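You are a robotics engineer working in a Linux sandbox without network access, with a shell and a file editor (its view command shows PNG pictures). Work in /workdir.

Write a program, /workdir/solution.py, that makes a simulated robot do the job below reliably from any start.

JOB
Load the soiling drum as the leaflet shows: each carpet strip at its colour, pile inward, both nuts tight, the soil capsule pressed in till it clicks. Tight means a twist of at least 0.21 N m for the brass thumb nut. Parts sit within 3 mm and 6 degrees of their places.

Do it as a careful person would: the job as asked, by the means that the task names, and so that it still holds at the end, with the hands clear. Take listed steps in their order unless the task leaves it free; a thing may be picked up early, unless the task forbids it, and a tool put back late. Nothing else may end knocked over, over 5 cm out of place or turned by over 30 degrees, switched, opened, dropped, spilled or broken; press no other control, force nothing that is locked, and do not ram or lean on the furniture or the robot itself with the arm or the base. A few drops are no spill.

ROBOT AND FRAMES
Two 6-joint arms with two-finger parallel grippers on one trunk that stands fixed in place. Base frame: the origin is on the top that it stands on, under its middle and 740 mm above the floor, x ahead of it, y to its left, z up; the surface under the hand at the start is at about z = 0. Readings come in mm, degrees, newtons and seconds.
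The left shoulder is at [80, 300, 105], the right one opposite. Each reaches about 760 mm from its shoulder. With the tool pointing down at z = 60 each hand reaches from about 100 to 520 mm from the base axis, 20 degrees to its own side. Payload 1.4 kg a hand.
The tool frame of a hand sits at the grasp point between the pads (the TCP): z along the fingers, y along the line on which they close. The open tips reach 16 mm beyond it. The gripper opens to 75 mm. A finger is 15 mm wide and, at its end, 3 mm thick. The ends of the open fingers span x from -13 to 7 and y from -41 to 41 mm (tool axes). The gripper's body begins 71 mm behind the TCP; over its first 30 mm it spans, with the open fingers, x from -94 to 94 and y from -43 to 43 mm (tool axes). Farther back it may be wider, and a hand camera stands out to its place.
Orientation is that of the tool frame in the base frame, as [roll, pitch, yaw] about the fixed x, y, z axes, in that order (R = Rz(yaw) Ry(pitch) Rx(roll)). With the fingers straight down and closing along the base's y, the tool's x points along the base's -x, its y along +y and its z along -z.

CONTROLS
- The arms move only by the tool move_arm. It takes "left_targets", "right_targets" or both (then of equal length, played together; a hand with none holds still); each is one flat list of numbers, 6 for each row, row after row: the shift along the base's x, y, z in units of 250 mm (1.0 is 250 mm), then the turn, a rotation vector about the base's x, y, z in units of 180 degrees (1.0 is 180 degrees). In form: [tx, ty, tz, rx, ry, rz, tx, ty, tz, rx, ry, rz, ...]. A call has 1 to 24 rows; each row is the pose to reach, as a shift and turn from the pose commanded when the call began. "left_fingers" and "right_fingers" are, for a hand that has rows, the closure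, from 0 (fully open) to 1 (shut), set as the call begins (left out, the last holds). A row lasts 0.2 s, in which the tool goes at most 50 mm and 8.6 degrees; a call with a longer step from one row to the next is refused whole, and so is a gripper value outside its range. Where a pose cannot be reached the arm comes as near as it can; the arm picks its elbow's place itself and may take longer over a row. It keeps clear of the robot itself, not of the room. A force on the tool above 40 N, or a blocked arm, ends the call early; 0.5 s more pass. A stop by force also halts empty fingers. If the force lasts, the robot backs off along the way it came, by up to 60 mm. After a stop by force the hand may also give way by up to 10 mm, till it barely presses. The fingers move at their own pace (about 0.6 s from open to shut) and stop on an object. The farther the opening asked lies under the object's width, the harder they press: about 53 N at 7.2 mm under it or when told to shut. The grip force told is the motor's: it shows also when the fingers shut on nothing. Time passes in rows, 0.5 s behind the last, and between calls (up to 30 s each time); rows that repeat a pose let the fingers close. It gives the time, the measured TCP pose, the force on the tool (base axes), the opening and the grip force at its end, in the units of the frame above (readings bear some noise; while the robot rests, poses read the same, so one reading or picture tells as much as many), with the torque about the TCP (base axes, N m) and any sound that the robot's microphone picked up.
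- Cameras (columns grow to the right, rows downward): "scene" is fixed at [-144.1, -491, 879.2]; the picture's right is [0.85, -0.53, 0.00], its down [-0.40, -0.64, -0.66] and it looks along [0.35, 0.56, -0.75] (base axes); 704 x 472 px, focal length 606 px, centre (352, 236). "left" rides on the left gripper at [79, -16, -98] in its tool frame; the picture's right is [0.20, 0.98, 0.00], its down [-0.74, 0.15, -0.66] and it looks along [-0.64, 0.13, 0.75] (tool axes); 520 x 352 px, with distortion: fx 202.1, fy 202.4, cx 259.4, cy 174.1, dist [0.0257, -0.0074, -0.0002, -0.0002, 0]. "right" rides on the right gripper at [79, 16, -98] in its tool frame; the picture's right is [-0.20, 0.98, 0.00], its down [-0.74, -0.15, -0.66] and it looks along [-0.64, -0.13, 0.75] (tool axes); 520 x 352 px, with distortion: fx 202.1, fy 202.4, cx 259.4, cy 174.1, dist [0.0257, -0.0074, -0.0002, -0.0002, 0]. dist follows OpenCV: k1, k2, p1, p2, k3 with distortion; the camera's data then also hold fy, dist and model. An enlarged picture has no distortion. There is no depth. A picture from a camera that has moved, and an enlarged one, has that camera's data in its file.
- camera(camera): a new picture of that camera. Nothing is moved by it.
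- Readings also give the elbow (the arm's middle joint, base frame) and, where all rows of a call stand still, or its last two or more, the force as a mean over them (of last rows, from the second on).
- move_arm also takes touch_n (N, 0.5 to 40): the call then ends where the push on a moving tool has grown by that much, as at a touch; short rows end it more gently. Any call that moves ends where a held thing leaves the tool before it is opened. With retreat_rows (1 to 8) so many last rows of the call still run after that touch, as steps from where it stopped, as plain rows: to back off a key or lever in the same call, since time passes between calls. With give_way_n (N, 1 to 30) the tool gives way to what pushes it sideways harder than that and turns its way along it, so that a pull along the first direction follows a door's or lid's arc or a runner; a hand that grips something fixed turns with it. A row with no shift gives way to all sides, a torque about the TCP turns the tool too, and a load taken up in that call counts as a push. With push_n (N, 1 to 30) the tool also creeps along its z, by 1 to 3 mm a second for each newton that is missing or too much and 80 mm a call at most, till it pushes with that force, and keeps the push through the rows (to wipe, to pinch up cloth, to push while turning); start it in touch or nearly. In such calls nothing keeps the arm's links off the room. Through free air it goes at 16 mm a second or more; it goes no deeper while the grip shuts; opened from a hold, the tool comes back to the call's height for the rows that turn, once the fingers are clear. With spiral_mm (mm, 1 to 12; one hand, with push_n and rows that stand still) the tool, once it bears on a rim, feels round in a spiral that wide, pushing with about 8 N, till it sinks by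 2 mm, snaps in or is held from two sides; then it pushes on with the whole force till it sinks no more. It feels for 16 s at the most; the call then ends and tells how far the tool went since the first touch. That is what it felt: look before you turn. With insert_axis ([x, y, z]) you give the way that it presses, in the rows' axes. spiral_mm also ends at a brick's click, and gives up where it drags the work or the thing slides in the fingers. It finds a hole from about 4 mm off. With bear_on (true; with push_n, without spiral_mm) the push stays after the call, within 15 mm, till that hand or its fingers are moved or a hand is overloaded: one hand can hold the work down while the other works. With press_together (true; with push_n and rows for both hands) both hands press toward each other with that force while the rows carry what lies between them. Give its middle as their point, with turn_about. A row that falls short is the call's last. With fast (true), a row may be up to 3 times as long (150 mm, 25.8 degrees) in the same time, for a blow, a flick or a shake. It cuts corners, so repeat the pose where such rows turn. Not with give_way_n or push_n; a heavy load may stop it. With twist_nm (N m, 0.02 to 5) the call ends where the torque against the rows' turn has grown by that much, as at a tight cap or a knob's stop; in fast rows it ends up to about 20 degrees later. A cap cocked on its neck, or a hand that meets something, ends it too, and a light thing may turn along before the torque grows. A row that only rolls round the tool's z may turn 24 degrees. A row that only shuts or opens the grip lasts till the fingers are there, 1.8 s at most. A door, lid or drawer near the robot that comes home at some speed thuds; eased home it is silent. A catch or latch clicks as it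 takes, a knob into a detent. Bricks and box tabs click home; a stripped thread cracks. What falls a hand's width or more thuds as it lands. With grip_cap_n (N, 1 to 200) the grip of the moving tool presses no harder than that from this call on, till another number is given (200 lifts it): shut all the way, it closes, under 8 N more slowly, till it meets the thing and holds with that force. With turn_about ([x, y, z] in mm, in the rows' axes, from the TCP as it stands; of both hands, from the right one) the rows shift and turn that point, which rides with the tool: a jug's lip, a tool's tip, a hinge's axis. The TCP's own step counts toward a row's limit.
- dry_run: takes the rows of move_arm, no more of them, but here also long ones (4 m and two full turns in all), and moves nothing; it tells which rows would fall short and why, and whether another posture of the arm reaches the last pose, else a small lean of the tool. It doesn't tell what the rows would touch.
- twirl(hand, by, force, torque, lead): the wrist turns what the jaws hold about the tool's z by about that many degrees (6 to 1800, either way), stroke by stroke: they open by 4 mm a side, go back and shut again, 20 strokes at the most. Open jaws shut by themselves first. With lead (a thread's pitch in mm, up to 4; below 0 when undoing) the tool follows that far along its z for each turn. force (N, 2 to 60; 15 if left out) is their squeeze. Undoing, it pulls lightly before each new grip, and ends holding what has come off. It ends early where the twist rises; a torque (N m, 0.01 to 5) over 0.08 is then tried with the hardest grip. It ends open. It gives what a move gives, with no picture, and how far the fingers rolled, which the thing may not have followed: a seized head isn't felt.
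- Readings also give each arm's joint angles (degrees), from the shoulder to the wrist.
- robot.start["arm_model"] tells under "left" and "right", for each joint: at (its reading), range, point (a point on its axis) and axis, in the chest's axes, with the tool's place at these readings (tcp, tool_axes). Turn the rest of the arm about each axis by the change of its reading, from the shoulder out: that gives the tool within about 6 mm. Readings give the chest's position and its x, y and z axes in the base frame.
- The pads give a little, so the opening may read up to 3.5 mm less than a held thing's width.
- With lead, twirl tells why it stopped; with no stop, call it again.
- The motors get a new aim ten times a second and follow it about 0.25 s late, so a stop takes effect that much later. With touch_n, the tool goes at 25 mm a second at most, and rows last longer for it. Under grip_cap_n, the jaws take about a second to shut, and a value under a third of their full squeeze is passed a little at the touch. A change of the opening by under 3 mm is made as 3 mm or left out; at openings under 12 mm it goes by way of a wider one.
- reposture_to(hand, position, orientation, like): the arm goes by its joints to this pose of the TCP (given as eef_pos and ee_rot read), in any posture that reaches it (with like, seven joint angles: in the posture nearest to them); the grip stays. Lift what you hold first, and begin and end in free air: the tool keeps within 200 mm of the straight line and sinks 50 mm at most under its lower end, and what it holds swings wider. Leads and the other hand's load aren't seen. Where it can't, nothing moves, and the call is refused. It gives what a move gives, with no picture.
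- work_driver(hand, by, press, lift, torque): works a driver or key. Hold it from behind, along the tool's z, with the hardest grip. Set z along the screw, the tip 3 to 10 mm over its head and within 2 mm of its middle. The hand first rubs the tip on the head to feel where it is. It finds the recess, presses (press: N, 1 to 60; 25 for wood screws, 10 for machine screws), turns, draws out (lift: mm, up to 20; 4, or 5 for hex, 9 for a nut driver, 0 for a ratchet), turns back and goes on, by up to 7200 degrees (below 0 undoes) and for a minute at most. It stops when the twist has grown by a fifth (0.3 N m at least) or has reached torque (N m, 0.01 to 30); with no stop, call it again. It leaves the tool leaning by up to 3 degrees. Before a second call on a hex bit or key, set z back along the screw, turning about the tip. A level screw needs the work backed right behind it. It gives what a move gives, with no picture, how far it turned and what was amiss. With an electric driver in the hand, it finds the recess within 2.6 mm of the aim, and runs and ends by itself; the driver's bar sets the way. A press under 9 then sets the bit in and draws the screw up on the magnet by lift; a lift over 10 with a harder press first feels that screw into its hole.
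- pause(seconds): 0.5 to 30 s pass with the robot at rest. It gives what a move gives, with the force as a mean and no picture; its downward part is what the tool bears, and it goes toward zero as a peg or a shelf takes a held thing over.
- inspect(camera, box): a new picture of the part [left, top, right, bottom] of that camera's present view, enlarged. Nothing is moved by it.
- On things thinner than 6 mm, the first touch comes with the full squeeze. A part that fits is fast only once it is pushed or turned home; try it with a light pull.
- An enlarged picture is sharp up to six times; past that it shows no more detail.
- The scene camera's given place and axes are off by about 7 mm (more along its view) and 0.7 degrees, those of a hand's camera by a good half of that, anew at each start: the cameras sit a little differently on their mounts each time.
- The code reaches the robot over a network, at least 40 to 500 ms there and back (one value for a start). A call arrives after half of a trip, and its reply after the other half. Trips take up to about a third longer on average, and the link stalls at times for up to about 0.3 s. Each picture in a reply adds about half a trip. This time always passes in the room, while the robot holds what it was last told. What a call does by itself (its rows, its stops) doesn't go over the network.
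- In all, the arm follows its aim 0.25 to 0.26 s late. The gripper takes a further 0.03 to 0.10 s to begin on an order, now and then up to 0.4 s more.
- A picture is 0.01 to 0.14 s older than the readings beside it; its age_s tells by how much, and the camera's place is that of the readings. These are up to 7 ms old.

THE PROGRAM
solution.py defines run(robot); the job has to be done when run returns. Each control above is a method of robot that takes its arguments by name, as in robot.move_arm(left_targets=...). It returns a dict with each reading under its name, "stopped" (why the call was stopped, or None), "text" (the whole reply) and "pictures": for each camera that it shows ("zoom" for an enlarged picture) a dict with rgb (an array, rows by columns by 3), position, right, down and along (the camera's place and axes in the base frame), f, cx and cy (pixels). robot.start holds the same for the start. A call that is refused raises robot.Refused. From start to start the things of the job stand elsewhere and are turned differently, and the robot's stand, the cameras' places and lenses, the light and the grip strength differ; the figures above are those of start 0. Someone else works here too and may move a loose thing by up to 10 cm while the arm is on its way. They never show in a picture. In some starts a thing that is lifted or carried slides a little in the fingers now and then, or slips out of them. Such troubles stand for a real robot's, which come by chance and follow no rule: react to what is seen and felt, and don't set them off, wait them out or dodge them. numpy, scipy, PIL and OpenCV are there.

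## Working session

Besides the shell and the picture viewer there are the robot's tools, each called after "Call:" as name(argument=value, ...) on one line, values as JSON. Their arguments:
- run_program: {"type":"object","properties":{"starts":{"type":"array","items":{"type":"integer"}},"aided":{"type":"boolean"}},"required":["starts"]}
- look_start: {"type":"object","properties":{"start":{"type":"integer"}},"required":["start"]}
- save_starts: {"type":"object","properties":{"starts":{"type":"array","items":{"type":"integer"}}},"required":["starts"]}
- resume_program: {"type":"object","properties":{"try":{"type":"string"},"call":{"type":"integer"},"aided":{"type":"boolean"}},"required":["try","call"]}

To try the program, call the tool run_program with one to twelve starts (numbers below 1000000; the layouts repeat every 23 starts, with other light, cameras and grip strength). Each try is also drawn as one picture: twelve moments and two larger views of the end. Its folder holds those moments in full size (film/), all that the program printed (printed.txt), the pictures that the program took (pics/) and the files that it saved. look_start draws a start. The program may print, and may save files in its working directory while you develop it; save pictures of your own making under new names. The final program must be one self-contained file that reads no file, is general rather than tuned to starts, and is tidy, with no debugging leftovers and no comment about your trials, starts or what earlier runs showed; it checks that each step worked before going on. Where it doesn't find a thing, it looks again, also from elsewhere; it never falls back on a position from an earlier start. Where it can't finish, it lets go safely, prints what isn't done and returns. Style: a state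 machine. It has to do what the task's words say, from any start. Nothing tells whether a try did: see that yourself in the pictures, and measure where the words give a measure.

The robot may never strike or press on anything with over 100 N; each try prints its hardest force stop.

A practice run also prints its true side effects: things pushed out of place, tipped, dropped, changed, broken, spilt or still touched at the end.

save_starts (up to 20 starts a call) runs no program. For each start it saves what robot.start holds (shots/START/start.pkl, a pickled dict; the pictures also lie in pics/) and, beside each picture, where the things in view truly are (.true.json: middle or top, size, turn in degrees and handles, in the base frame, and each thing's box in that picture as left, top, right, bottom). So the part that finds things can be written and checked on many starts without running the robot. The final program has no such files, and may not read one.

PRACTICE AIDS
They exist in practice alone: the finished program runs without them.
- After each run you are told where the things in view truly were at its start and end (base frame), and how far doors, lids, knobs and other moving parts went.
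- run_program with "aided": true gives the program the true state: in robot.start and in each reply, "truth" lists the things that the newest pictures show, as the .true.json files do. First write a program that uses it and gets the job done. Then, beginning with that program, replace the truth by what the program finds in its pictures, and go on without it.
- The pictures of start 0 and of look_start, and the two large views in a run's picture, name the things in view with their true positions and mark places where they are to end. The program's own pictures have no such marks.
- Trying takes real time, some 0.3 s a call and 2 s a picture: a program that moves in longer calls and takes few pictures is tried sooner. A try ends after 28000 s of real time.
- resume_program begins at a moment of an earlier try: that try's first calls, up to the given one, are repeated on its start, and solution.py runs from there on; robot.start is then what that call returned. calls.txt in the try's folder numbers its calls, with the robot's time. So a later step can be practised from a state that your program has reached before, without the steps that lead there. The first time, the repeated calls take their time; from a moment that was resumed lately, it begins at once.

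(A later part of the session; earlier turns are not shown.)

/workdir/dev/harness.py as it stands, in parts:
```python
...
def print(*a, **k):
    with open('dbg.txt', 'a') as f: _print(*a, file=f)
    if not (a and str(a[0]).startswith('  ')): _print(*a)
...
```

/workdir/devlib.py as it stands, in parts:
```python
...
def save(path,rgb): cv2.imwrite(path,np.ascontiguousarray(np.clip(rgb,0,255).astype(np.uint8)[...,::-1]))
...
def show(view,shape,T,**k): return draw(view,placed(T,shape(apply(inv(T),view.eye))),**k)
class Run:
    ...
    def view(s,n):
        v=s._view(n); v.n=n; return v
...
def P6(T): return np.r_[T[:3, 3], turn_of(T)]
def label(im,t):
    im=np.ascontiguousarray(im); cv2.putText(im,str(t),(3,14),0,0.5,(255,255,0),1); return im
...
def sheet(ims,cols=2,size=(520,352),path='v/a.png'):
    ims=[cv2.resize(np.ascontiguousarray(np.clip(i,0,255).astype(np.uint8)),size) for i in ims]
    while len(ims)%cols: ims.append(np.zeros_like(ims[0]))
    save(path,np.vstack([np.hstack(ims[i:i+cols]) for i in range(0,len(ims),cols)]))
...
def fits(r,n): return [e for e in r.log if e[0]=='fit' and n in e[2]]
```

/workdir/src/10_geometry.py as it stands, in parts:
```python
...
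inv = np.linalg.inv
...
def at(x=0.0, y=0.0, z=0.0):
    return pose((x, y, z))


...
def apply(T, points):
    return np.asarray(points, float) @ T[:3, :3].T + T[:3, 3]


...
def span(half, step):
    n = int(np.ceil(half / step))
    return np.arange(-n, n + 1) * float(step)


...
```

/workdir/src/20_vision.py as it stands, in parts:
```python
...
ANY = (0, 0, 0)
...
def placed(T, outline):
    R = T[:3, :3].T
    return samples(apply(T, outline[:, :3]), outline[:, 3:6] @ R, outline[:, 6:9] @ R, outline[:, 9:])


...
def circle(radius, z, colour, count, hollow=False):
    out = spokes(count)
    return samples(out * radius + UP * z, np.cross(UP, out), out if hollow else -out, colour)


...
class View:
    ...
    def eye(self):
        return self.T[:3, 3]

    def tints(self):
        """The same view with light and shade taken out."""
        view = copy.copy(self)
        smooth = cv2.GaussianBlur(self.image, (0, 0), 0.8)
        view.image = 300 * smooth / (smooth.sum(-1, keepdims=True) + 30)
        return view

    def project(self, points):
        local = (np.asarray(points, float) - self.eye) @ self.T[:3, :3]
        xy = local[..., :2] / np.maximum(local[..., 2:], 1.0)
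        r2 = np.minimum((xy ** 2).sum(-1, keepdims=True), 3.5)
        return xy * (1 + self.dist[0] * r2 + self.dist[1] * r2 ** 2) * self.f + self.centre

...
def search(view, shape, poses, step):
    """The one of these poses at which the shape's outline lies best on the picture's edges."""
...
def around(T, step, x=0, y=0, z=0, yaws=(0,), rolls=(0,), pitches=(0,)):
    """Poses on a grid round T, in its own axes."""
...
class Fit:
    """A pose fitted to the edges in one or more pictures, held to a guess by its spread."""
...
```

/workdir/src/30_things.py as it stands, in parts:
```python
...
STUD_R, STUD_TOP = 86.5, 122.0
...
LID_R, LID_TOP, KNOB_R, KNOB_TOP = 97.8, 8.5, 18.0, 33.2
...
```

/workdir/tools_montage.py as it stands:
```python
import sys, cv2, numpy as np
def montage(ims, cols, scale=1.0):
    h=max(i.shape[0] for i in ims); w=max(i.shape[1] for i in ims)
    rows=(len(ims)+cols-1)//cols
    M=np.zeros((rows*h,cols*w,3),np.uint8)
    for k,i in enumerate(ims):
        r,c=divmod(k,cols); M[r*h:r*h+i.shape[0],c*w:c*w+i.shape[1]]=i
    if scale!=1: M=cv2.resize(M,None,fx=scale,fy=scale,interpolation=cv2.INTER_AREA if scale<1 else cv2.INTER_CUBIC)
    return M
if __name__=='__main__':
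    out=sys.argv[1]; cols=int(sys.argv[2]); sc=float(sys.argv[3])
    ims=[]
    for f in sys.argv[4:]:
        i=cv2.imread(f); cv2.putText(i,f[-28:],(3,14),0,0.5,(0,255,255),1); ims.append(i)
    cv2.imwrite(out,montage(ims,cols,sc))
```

View /workdir/v/a.png

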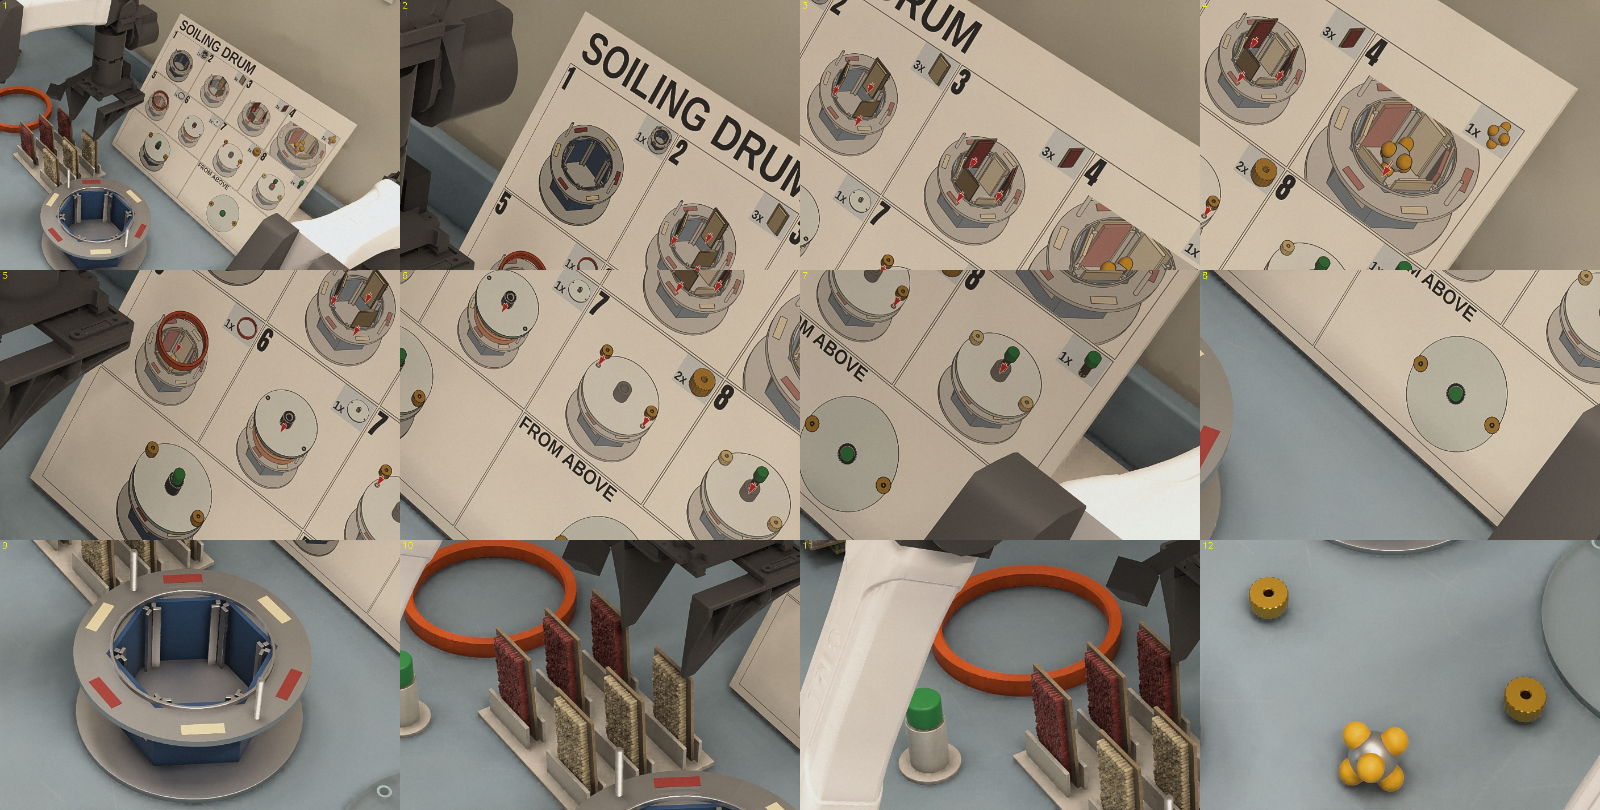

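```bash
cd /workdir && rm -f v/a.png && python3 -c "
from devlib import *
im=cv2.imread('runs/003_start1/pics/004_zoom.png')[...,::-1]; print(im.shape)
save('v/a.png',cv2.resize(im[80:460,140:560],None,fx=3,fy=3,interpolation=cv2.INTER_CUBIC))
"
```

```text
(472, 704, 3)
```

View /workdir/v/a.png

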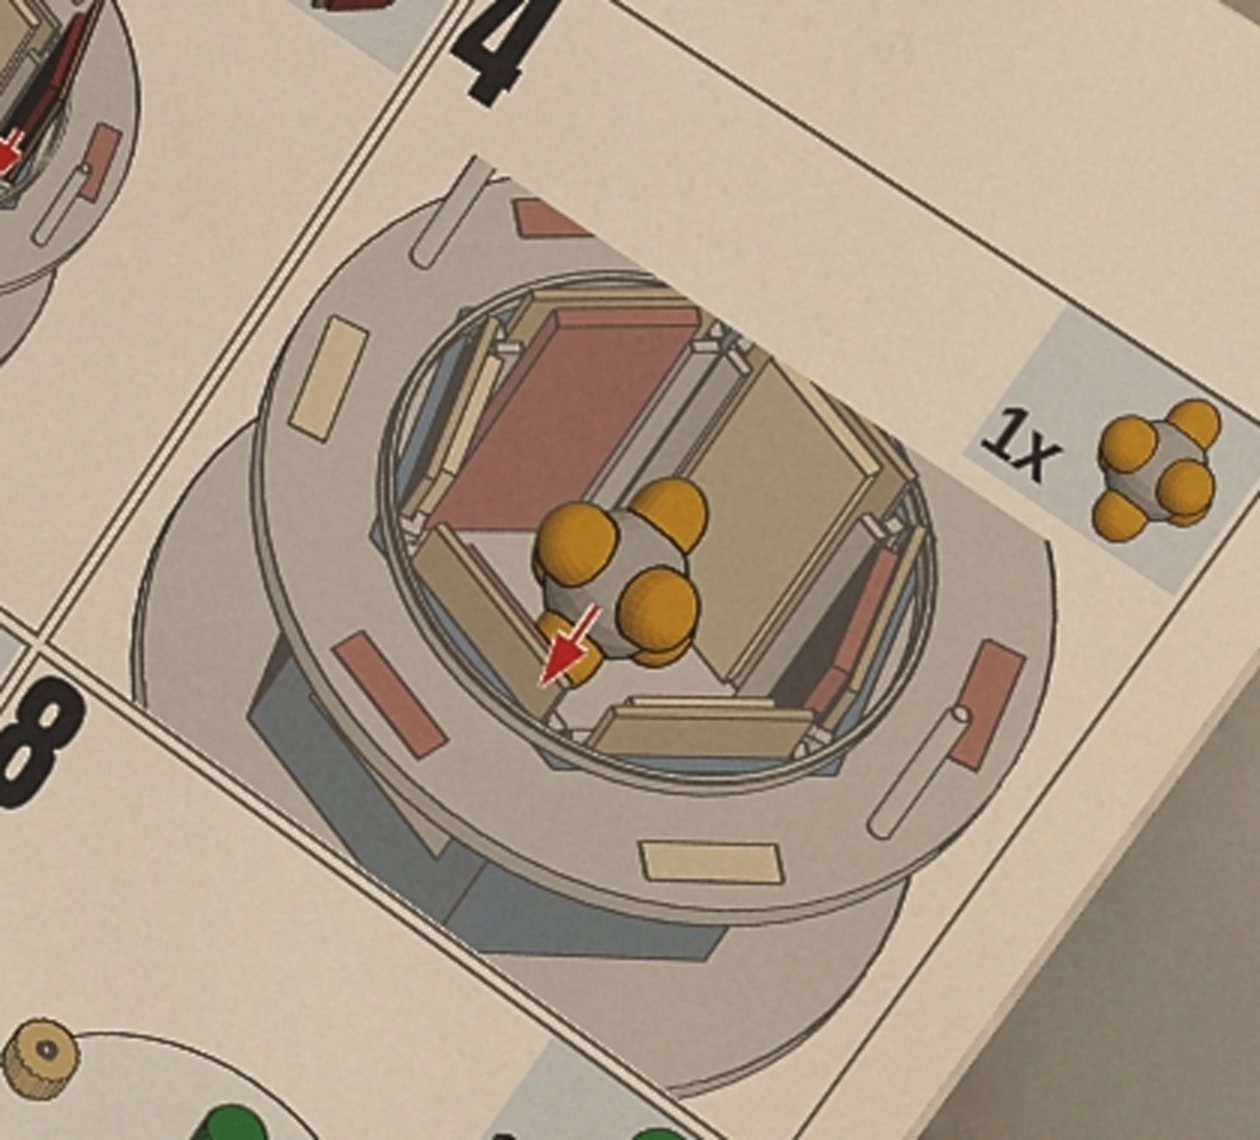

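```bash
cd /workdir && nproc; rm -f v/a.png && cat > t8.py <<'E'
from devlib import *
def hole_shape(eye):
    y=np.sign(eye[1])*STUD_R
    return placed(at(0,y),np.vstack([circle(6.2, LID_TOP, ANY, 24), circle(3.9, LID_TOP, ANY, 16)]))
ims=[]
for name,ns in (('025_start7',(327,334,340,343,351)),('025_start11',(334,341,344,346,348)),('016',None)):
    r=Run(name)
    D=[e for e in r.log if e[0]=='fit' and e[5]>70 and abs(e[3][2,3])<1e-6 and 250<e[3][0,3]<330 and e[3][1,3]>60][-1][3]
    if ns is None: ns=[e[2][0] for e in r.log if e[0]=='fit' and e[4][2,3]>90][1:7]
    for n in ns:
        v=r.view(n); T=fits(r,n)[-1][4]
        start=search(v,hole_shape,around(T,1,yaws=span(4,.25)),.7)
        f=Fit([(v,hole_shape)],T,(.05,.05,.05,.01,.01,3),(1,.6,.4),start,5)
        g=Fit([(v,hole_shape)],f.T,(2,2,.05,.01,.01,.01),(1,.6,.4),None,5)
        print(name,n,P6(inv(D)@T),'yaw',round(P6(inv(T)@f.T)[5],2),round(f.share,2),P6(inv(f.T)@g.T)[:2],round(g.share,2))
        im=show(v,hole_shape,f.T,sc=3); u=(v.project(apply(f.T,(0,np.sign(apply(inv(T),v.eye)[1])*STUD_R,8)))*3).astype(int)
        im=np.pad(im,((150,150),(150,150),(0,0)))
        ims.append(label(im[u[1]:u[1]+300,u[0]:u[0]+300],n))
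sheet(ims,5,(300,300))
E
python3 t8.py
```

```text
2
025_start7 327 [ -0.23  -0.32 136.31  -1.22  -0.21   0.23] yaw 1.53 0.7 [-0.  -0.4] 0.7
025_start7 334 [  1.07  -0.67 128.73   0.35  -0.07  -0.17] yaw 1.57 0.6 [-0.09 -0.36] 0.68
025_start7 340 [  0.59  -0.71 126.38   0.12  -0.11   0.27] yaw 1.63 0.78 [-0.08 -0.19] 0.72
025_start7 343 [ -0.11  -2.1  121.37  -0.09  -0.49   0.33] yaw 1.42 0.57 [ 0.01 -0.06] 0.6
025_start7 351 [  1.19   0.07 117.41  -2.66   2.27  -1.04] yaw 2.57 0.65 [-0.08 -0.32] 0.72
025_start11 334 [ -2.79  -1.63 133.95  -0.78  -0.67   0.42] yaw 0.15 0.65 [ 0.01 -0.34] 0.72
025_start11 341 [  1.13  -0.09 123.64  -0.09   0.2    0.16] yaw 0.22 0.68 [-0.02 -0.28] 0.72
025_start11 344 [ -0.41   0.29 125.53  -0.07   0.09  -0.05] yaw 0.16 0.75 [-0.01 -0.21] 0.6
025_start11 346 [ -0.95  -0.04 115.3   -0.08   0.01  -0.12] yaw 0.06 0.57 [-0.22 -0.36] 0.7
025_start11 348 [-0.57  0.08 94.64  0.59 -0.23 -0.02] yaw 0.37 0.57 [0.01 0.04] 0.57
016 307 [ -1.92  -0.74 122.73  -0.71   0.03   0.34] yaw -1.78 0.32 [-0.   -0.12] 0.35
016 309 [  0.48  -0.46 123.38  -0.13   0.     0.1 ] yaw -0.1 0.4 [ 0.16 -1.07] 0.85
016 312 [  0.69   0.35 124.05   0.32  -0.13  -0.07] yaw -0.09 0.38 [ 0.45 -0.85] 0.72
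016 315 [  0.09  -0.01 125.09   0.23   0.04   0.05] yaw -0.27 0.42 [ 0.13 -1.07] 0.82
016 317 [ -0.01  -0.39 110.89  -0.1    0.17  -0.35] yaw -0.17 0.35 [ 0.14 -0.97] 0.82
016 319 [ 0.01 -0.16 92.88  0.26  0.08 -0.33] yaw -0.1 0.62 [ 0.   -0.56] 0.82
```

View /workdir/v/a.png

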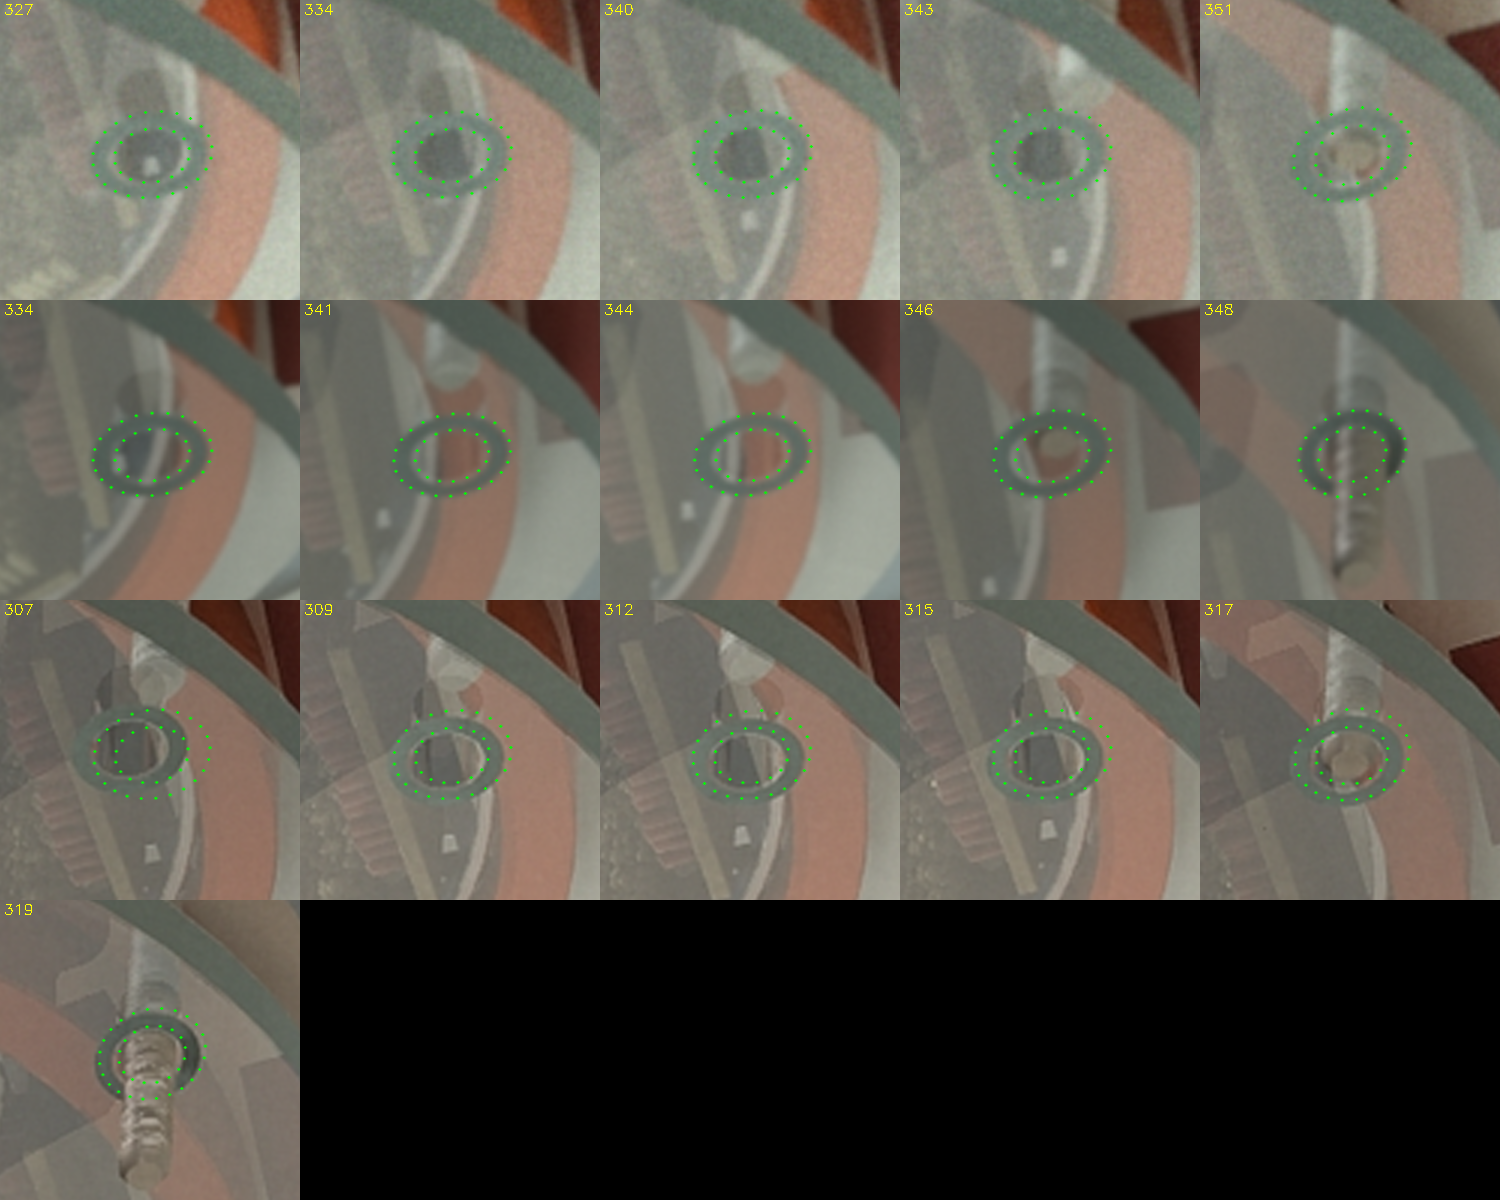

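```bash
cd /workdir && for s in 3 7 11 18; do echo "=== $s"; sed -n '1,/== find tumbler/p' runs/025_start$s/dbg.txt | grep -v '] stopped' | grep -E 'aim|lag|wiggle|down|check \[|fingers' | awk '{$1="";$2="";printf "%s |", $0; if ($3=="check"||$3=="fingers") print ""}' | sed -E 's/([0-9]\.[0-9]{2})[0-9]+/\1/g; s/ +/ /g' | cut -c1-330; done; sed -n '1,/== pick cream strip 2/p' runs/025_start7/dbg.txt | grep -v '] stopped' | cut -c1-150
```

```text
=== 3
 fingers left [-4.62 -0.57 4.39 -0.19 0.04 0.05] 0.87 |
 fingers right [ 6.81 0.68 -7.89 0.22 -0.04 -0.4 ] 1.0 |
 aim [-0.6 0.42 -8.69 0.42 -0. 0.09] | lag -0.44 [ 0.6 -0.4 0.2] | down 45 -1.65 [ 1.1 -0.4 0.4] | down 10.05 1.79 [1.8 0.5 0.3] | check [ 0.54 0.11 -0.35 0.03 -0. 0.54] 0.83 cream |
 aim [ 0.43 0.19 -9.42 0.09 -0.26 0.03] | lag 0.10 [0.3 0. 0.2] | down 45 -1.12 [ 1.1 -0.8 0.3] | down 9.24 5.87 [1.3 0.2 3.3] | check [-0.18 -0.63 -0.29 0.15 0. -0.6 ] 1.0 cream |
 aim [ -0.16 0.4 -10.76 0.17 -0.04 0.07] | lag -1.63 [-0.4 -0.2 0.4] | down 45 0.77 [-0.2 -0.5 0.1] | down 8.63 0.56 [ 0.5 -0.7 -0.1] | check [-0.33 0.48 -1.21 -0.12 0.02 -0.18] 0.77 cream |
 aim [-0.45 0.07 -9.94 0.14 0.04 0.31] | lag -2.10 [ 1.6 -0.5 1.3] | down 45 0.44 [ 1.3 -0.8 0.2] | down 8.14 2.59 [ 1.5 -0.1 0. ] | check [ 0.32 -0.75 -0.47 0.21 0. -0.18] 1.0 red |
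 aim [ 0.05 0.75 -10.59 0.09 -0.2 -0.17] | lag 1.70 [ 0.3 -1.4 -0.1] | down 45 0.22 [ 0.1 -0.8 0. ] | down 7.86 0.09 [ 0.1 -0.5 -0.1] | check [-0.55 0.52 0.66 -0.17 0.02 -0.15] 0.83 red |
 aim [-0.45 -0.04 -9.68 0.01 -0.02 0.07] | lag 0.38 [ 0.1 -0.5 0.5] | down 45 -0.46 [-0.8 -0.4 0. ] | down 7.95 0.43 [-1.3 0. 0.5] | check [-0.46 0.01 -0.79 -0.01 0.02 0.01] 0.72 red |
=== 7
 fingers left [-0.07 0.56 -2.54 0.01 -0.14 -0.12] 0.80 |
 fingers right [-0.74 0.68 4.79 -0.15 -0.21 -0.16] 1.0 |
 aim [ 0.26 0.77 -9.57 0.07 0.1 -0.01] | lag 0.81 [-0.2 -1.2 0.1] | down 45 0.34 [ 1.5 -0.6 0. ] | down 9.66 -0.18 [ 0.7 -0.7 0.1] | check [ 0.41 -0.32 -1.39 0.1 -0.01 0.08] 0.88 cream |
 aim [ 0.01 -0.94 -10.09 0.01 -0.01 -0.12] | lag 0.77 [ 0.5 -1.4 0.8] | down 45 -0.14 [ 0.9 -1.4 0. ] | down 10.11 1.47 [ 0.9 -0.1 -0.6] | check [-0.17 -0.58 -0.59 0.17 0. 0.41] 0.88 cream |
 aim [ -0.47 0.42 -10.22 0.16 0.15 -0.11] | lag -0.81 [ 1.8 -2.9 2.1] | down 45 0.76 [ 1.5 -0.9 0.1] | down 9.48 0.94 [ 0.6 -0.2 0.7] | check [-0.36 0.39 -1. -0.11 0.02 0.02] 0.83 cream |
 aim [ 0.23 -0.33 -10.18 -0.25 -0.01 0.08] | lag -0.52 [ 0. -1.3 0.5] | down 45 -1.18 [ 0.3 -0.1 0.6] | down 9.67 3.36 [ 1. 0.5 -0.2] | check [ 0.41 -0.79 -0.77 0.22 0. 0.02] 1.0 red |
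 aim [ 0.07 0.23 -8.54 -0.26 0.97 0.05] | lag 1.20 [-0.3 0.5 0.5] | down 45 -2.08 [ 1.1 -1.3 0.2] | down 7.86 2.22 [ 0.7 -1.2 -0.2] | check [-0.48 0.49 0.39 -0.14 0.02 -0.12] 0.94 red |
 aim [-0.84 0.23 -9.73 0.13 0.26 -0.06] | lag -0.84 [ 0.7 -0.2 -0.2] | down 45 0.39 [ 0.2 -0.1 -0.2] | down 7.86 0.04 [ 0. -0.7 -0.6] | check [-0.35 0.03 -0.25 -0.02 0.01 0.02] 0.77 red |
=== 11
 fingers left [-0.91 1.46 -0.67 0.31 0.16 -0.15] 0.88 |
 fingers right [-0.8 -4.22 1.52 -0.15 -0.31 0.29] 0.92 |
 aim [ 0.51 -0.25 -10.68 -0.18 -0.17 0.02] | lag 1.24 [ 0.6 -0.1 0.1] | down 45 1.10 [ 1. -0.2 -0.2] | down 12.12 1.79 [1.2 0.1 0.8] | check [ 0.53 -0.03 -1.1 0.05 -0. 0.25] 0.94 cream |
 aim [ 0.73 -0.22 -9.59 -0.17 -0.33 0.26] | lag 0.01 [-0.2 -1.1 -0.3] | down 45 -1.02 [-0.5 -0.4 0.4] | down 10.32 2.75 [0.8 0.6 0. ] | check [ 0.2 -0.84 -0.73 0.23 0. -0.14] 1.0 cream |
 aim [-0.64 -0.16 -9.78 0.09 0.08 0.04] | lag -0.99 [ 0.1 -1.1 0.4] | down 45 0.37 [ 0.8 -0.5 0.8] | down 7.65 2.63 [-0.1 -0.3 0.8] | check [-0.37 0.8 0.22 -0.24 0.02 -0.06] 0.88 cream |
 aim [ -0.13 -0.07 -10.03 0.08 0.06 -0.22] | lag -2.01 [ 0.1 -2. -0.2] | down 45 1.30 [ 0.4 -0.9 -0.2] | down 10.08 2.25 [ 0.3 0.5 -0.2] | check [ 0.38 -0.57 -0.29 0.18 0. -0.07] 1.0 red |
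 aim [ 0. 0.08 -10.09 -0.28 0.87 0.13] | lag 1.08 [ 0.3 -0.6 0.3] | down 45 -2.11 [ 0.1 -0.9 -0.3] | down 7.86 -1.30 [ 0.6 -0.5 -0.7] | check [-0.5 0.6 0.72 -0.18 0.02 -0.06] 0.83 red |
 aim [ 0.86 -0.41 -8.49 0.01 -0.36 -0.32] | lag -0.14 [-0.6 -0.2 -0.1] | down 45 -0.39 [ 1.2 -1.3 -0.2] | down 10.03 0.70 [ 0.7 -1.1 0.6] | check [-0.25 -0.01 -0.68 -0. 0.01 0.06] 0.77 red |
=== 18
 fingers left [ 0.82 -1.73 -2.68 0.42 -0.09 -0.18] 0.92 |
 fingers right [-0.87 -0.31 4.83 0.33 -0.58 0.17] 1.0 |
 aim [ 0.59 0.56 -9.79 0.2 -0.22 -0.05] | lag 0.27 [ 2.6 -0.8 1.6] | down 45 -0.13 [0.5 0.3 0.4] | down 10.34 1.63 [ 1.1 -1.2 0.9] | check [ 0.54 0.14 -0.18 0. -0. 0.33] 1.0 cream |
 aim [ 0.26 -0.35 -9.7 -0.07 0.07 -0.17] | lag -0.42 [ 0.4 -0.3 0.2] | down 45 0.29 [ 0.7 -1. 0.7] | down 9.21 1.52 [-0.2 0.1 0.5] | check [ 0.44 -0.36 -0.08 0.12 -0. -0.02] 0.94 cream |
 aim [ -0.28 0.74 -10.62 0.15 0.03 0.16] | lag 0.25 [ 0.2 -1.2 0.3] | down 45 0.82 [ 0.3 -1.1 -0.3] | down 8.60 0.14 [-0.6 0.4 -1. ] | check [-0.37 0.17 -0.6 -0.05 0.02 -0.04] 0.72 cream |
 aim [ -0.43 0.23 -10.66 -0.15 -0.03 -0.01] | lag -0.00 [ 2.9 -0.2 1. ] | down 45 -0.98 [-0.1 -1.1 0.2] | down 8.84 2.38 [0.4 0.5 0.8] | check [ 0.41 -0.26 -0.11 0.08 0. -0.11] 1.0 red |
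 aim [ 0.23 -0.37 -9.73 0.02 0.14 0.2 ] | lag -0.32 [ 0.2 -0.8 0.6] | down 45 -0.44 [ 0.1 -0.7 0.6] | down 7.86 1.72 [ 0.1 -1. 0.1] | check [-0.5 0.48 0.66 -0.14 0.02 -0.01] 0.83 red |
 aim [ 0.05 -0.26 -10.07 -0.1 -0.04 -0.06] | lag -0.39 [ 0. -0.1 0.4] | down 45 -0.80 [ 1. -0.1 -0.7] | down 7.86 0.76 [0. 0.4 0.3] | check [-0.52 0.18 -0.45 -0.06 0.02 0.02] 0.77 red |
  [0 0s] == wake 
  [9 14s] fingers left [-0.07  0.56 -2.54  0.01 -0.14 -0.12] 0.8076923076923077
  [16 25s] fingers right [-0.74  0.68  4.79 -0.15 -0.21 -0.16] 1.0
  [18 29s] == survey 
  [20 32s] found [287.43 111.23  -6.13  -0.03   2.28  -1.39]
  [22 35s] drum left [ 1.57  1.4  -1.52 -0.25  2.33  0.4 ] 192 0.97 0.21
  [24 39s] drum left [ 0.61  0.12  0.01  0.18 -0.09 -0.16] 179 0.98 0.19
  [26 42s] drum left [ 0.73  1.07  1.9  -0.16  0.02  0.31] 141 0.99 0.32
  [28 45s] drum left [-0.16 -0.28 -0.39  0.02  0.02  0.03] 185 0.94 0.21
  [30 48s] drum left [-0.24 -0.19  0.26 -0.03  0.03 -0.07] 191 0.8 0.21
  [30 48s] [ 1.56 -0.41 -0.45 -0.51  1.42  1.33 -6.44  7.01 -3.86  0.21 -0.32 -0.56  0.06  0.15 -0.02 -0.12 -0.1  -0.11 -0.05  0.07 -0.06 -0.02 -0.08 
  [30 48s] studs [91, 18, 17]
  [33 55s] drum right [ 7.34 -6.88  1.27 -0.29  1.4   1.83] 212 0.88 0.25
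  [35 58s] drum right [-1.3   2.14  0.88  0.11  0.2   0.02] 194 0.92 0.17
  [37 62s] drum right [-1.44  1.13  1.49  0.05 -0.17  0.12] 223 0.97 0.13
  [39 65s] drum right [ 0.59 -0.42 -0.    0.06  0.11 -0.07] 193 0.96 0.13
  [39 65s] [ -1.09   0.14  -0.48  -0.62  -0.26   0.4  -21.09   5.01  -3.48  -0.83  -1.1   -0.39  -0.06  -0.07  -0.01   0.13  -0.28   0.04  -0.05   0.0
  [39 65s] == find cream strip 1
  [42 72s] rack [ 354.12  375.12    0.     -0.     -0.   -180.  ] [359.77 375.6   -7.46  -0.4    0.34 178.39] 44 0.6875
  [44 75s] rack [ 357.11  375.43    0.     -0.     -0.   -180.  ] [360.43 373.74  -3.12  -1.3    0.04 178.83] 76 0.7916666666666666
  [47 80s] strip [-0.29  0.19  0.11  0.05  0.47 -0.29] 0.9642857142857143 cream
  [47 80s] == pick cream strip 1
  [52 89s] take cream strip 1 9.7 [-0.07  0.2   0.62 -0.34 -0.04 -0.09]
  [54 92s] == place cream strip 1
  [57 96s] drum left [-0.93 -0.92  0.19 -0.02 -0.02 -0.1 ] 146 0.92 0.36
  [58 96s] held [ 0.1   0.8   1.86 -0.08  0.88  0.03] [ -1.22   0.68 -84.13] 0.55 9.4
  [62 101s] aim [ 0.26  0.77 -9.57  0.07  0.1  -0.01]
  [63 102s] lag 0.8105966693291862 [-0.2 -1.2  0.1]
  [64 104s] down 45 0.3403746926896929 [ 1.5 -0.6  0. ]
  [65 107s] down 9.6623482245829 -0.1853623864597722 [ 0.7 -0.7  0.1]
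  [67 110s] == check cream strip 1
  [68 110s] drum left [ 0.01 -0.08  0.16 -0.05  0.01 -0.01] 157 0.93 0.23
  [69 110s] check [ 0.41 -0.32 -1.39  0.1  -0.01  0.08] 0.8888888888888888 cream
  [70 111s] == secure cream strip 1
  [70 111s] == find cream strip 2
  [73 117s] strip [ 1.04 -1.05 -0.03  0.4   1.4  -0.33] 1.0 cream
  [73 117s] == pick cream strip 2
```

```bash
cd /workdir && cat > t9.py <<'E'
from devlib import *
for name,ns,tr in (('025_start3',(236,266,296),(-1,-1)),('025_start7',(241,269),(-3,-2)),('025_start11',(239,267),(2,0))):
    r=Run(name)
    for n in ns:
        v=r.view(n); T=fits(r,n)[-1][4]; D=fits(r,n-1)[-1][3]
        T=at(z=6-T[2,3])@T
        for tag,vv,c in (('raw',v,8),('raw4',v,4),('tint',v.tints(),4)):
            f=Fit([(vv,tumbler_shape)],T,(5,5,1.2,.5,.5,5),(2,1.5,1,.7),contrast=c)
            g=Fit([(vv,tumbler_shape)],T,(5,5,.1,.5,.5,5),(2,1.5,1,.7),contrast=c)
            print(name,n,tag,P6(inv(D)@f.T),round(f.share,2),P6(inv(D)@g.T)[:2],round(g.share,2),tr)
r=Run('025_start7'); v=r.view(241); T=fits(r,241)[-1][4]
save('v/a.png',show(v,tumbler_shape,at(z=6-T[2,3])@T,sc=4)[200:1200,600:1600])
E
python3 t9.py
```

```text
025_start3 236 raw [ -0.57  -2.23   5.41   0.14  -0.16 -28.19] 0.37 [-0.57 -2.2 ] 0.35 (-1, -1)
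025_start3 236 raw4 [ -0.58  -2.27   5.29   0.16  -0.14 -27.93] 0.4 [-0.56 -2.23] 0.37 (-1, -1)
025_start3 236 tint [ -0.82  -2.21   4.36   0.14   0.05 -28.46] 0.6 [-0.84 -1.76] 0.46 (-1, -1)
025_start3 266 raw [ -1.19  -2.27   5.08   0.02   0.18 -26.86] 0.46 [-1.14 -2.29] 0.33 (-1, -1)
025_start3 266 raw4 [ -1.2   -2.27   5.08   0.01   0.18 -26.85] 0.46 [-1.11 -2.31] 0.33 (-1, -1)
025_start3 266 tint [ -1.1   -2.3    4.28   0.     0.26 -27.81] 0.61 [-1.38 -2.23] 0.36 (-1, -1)
025_start3 296 raw [ -1.16  -2.19   5.09   0.07   0.17 -26.93] 0.41 [-0.93 -2.34] 0.3 (-1, -1)
025_start3 296 raw4 [ -1.27  -2.19   5.15   0.05   0.22 -26.8 ] 0.43 [-0.94 -2.37] 0.38 (-1, -1)
025_start3 296 tint [ -1.05  -2.24   4.2    0.06   0.28 -28.02] 0.64 [-1.19 -2.23] 0.41 (-1, -1)
025_start7 241 raw [ -2.33  -1.95   4.27   0.02   0.36 -27.74] 0.53 [-2.78 -1.79] 0.35 (-3, -2)
025_start7 241 raw4 [ -2.25  -1.91   4.04   0.11   0.36 -27.85] 0.55 [-2.55 -1.7 ] 0.41 (-3, -2)
025_start7 241 tint [ -1.98  -1.99   3.05   0.08   0.45 -28.87] 0.75 [-2.43 -2.03] 0.36 (-3, -2)
025_start7 269 raw [ -1.96  -2.35   3.67  -0.48   0.49 -29.8 ] 0.57 [-2.15 -2.26] 0.33 (-3, -2)
025_start7 269 raw4 [ -2.03  -2.3    3.43  -0.45   0.61 -29.69] 0.63 [-2.13 -2.23] 0.31 (-3, -2)
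025_start7 269 tint [ -2.19  -2.12   3.57  -0.25   0.67 -28.84] 0.67 [-2.5  -2.12] 0.39 (-3, -2)
025_start11 239 raw [  2.72  -1.09   3.77   0.14   0.25 -28.93] 0.56 [ 2.44 -0.84] 0.35 (2, 0)
025_start11 239 raw4 [  2.67  -1.13   3.76   0.08   0.28 -28.88] 0.64 [ 2.58 -0.74] 0.38 (2, 0)
025_start11 239 tint [  2.65  -1.05   3.81   0.12   0.36 -29.42] 0.65 [ 2.24 -0.99] 0.38 (2, 0)
025_start11 267 raw [  2.47  -1.25   3.96  -0.16   0.27 -28.79] 0.57 [ 2.29 -1.35] 0.33 (2, 0)
025_start11 267 raw4 [  2.48  -1.29   3.88  -0.21   0.28 -28.76] 0.63 [ 2.16 -1.24] 0.41 (2, 0)
025_start11 267 tint [  2.4   -1.23   3.85  -0.09   0.4  -29.04] 0.67 [ 1.94 -1.26] 0.41 (2, 0)
```

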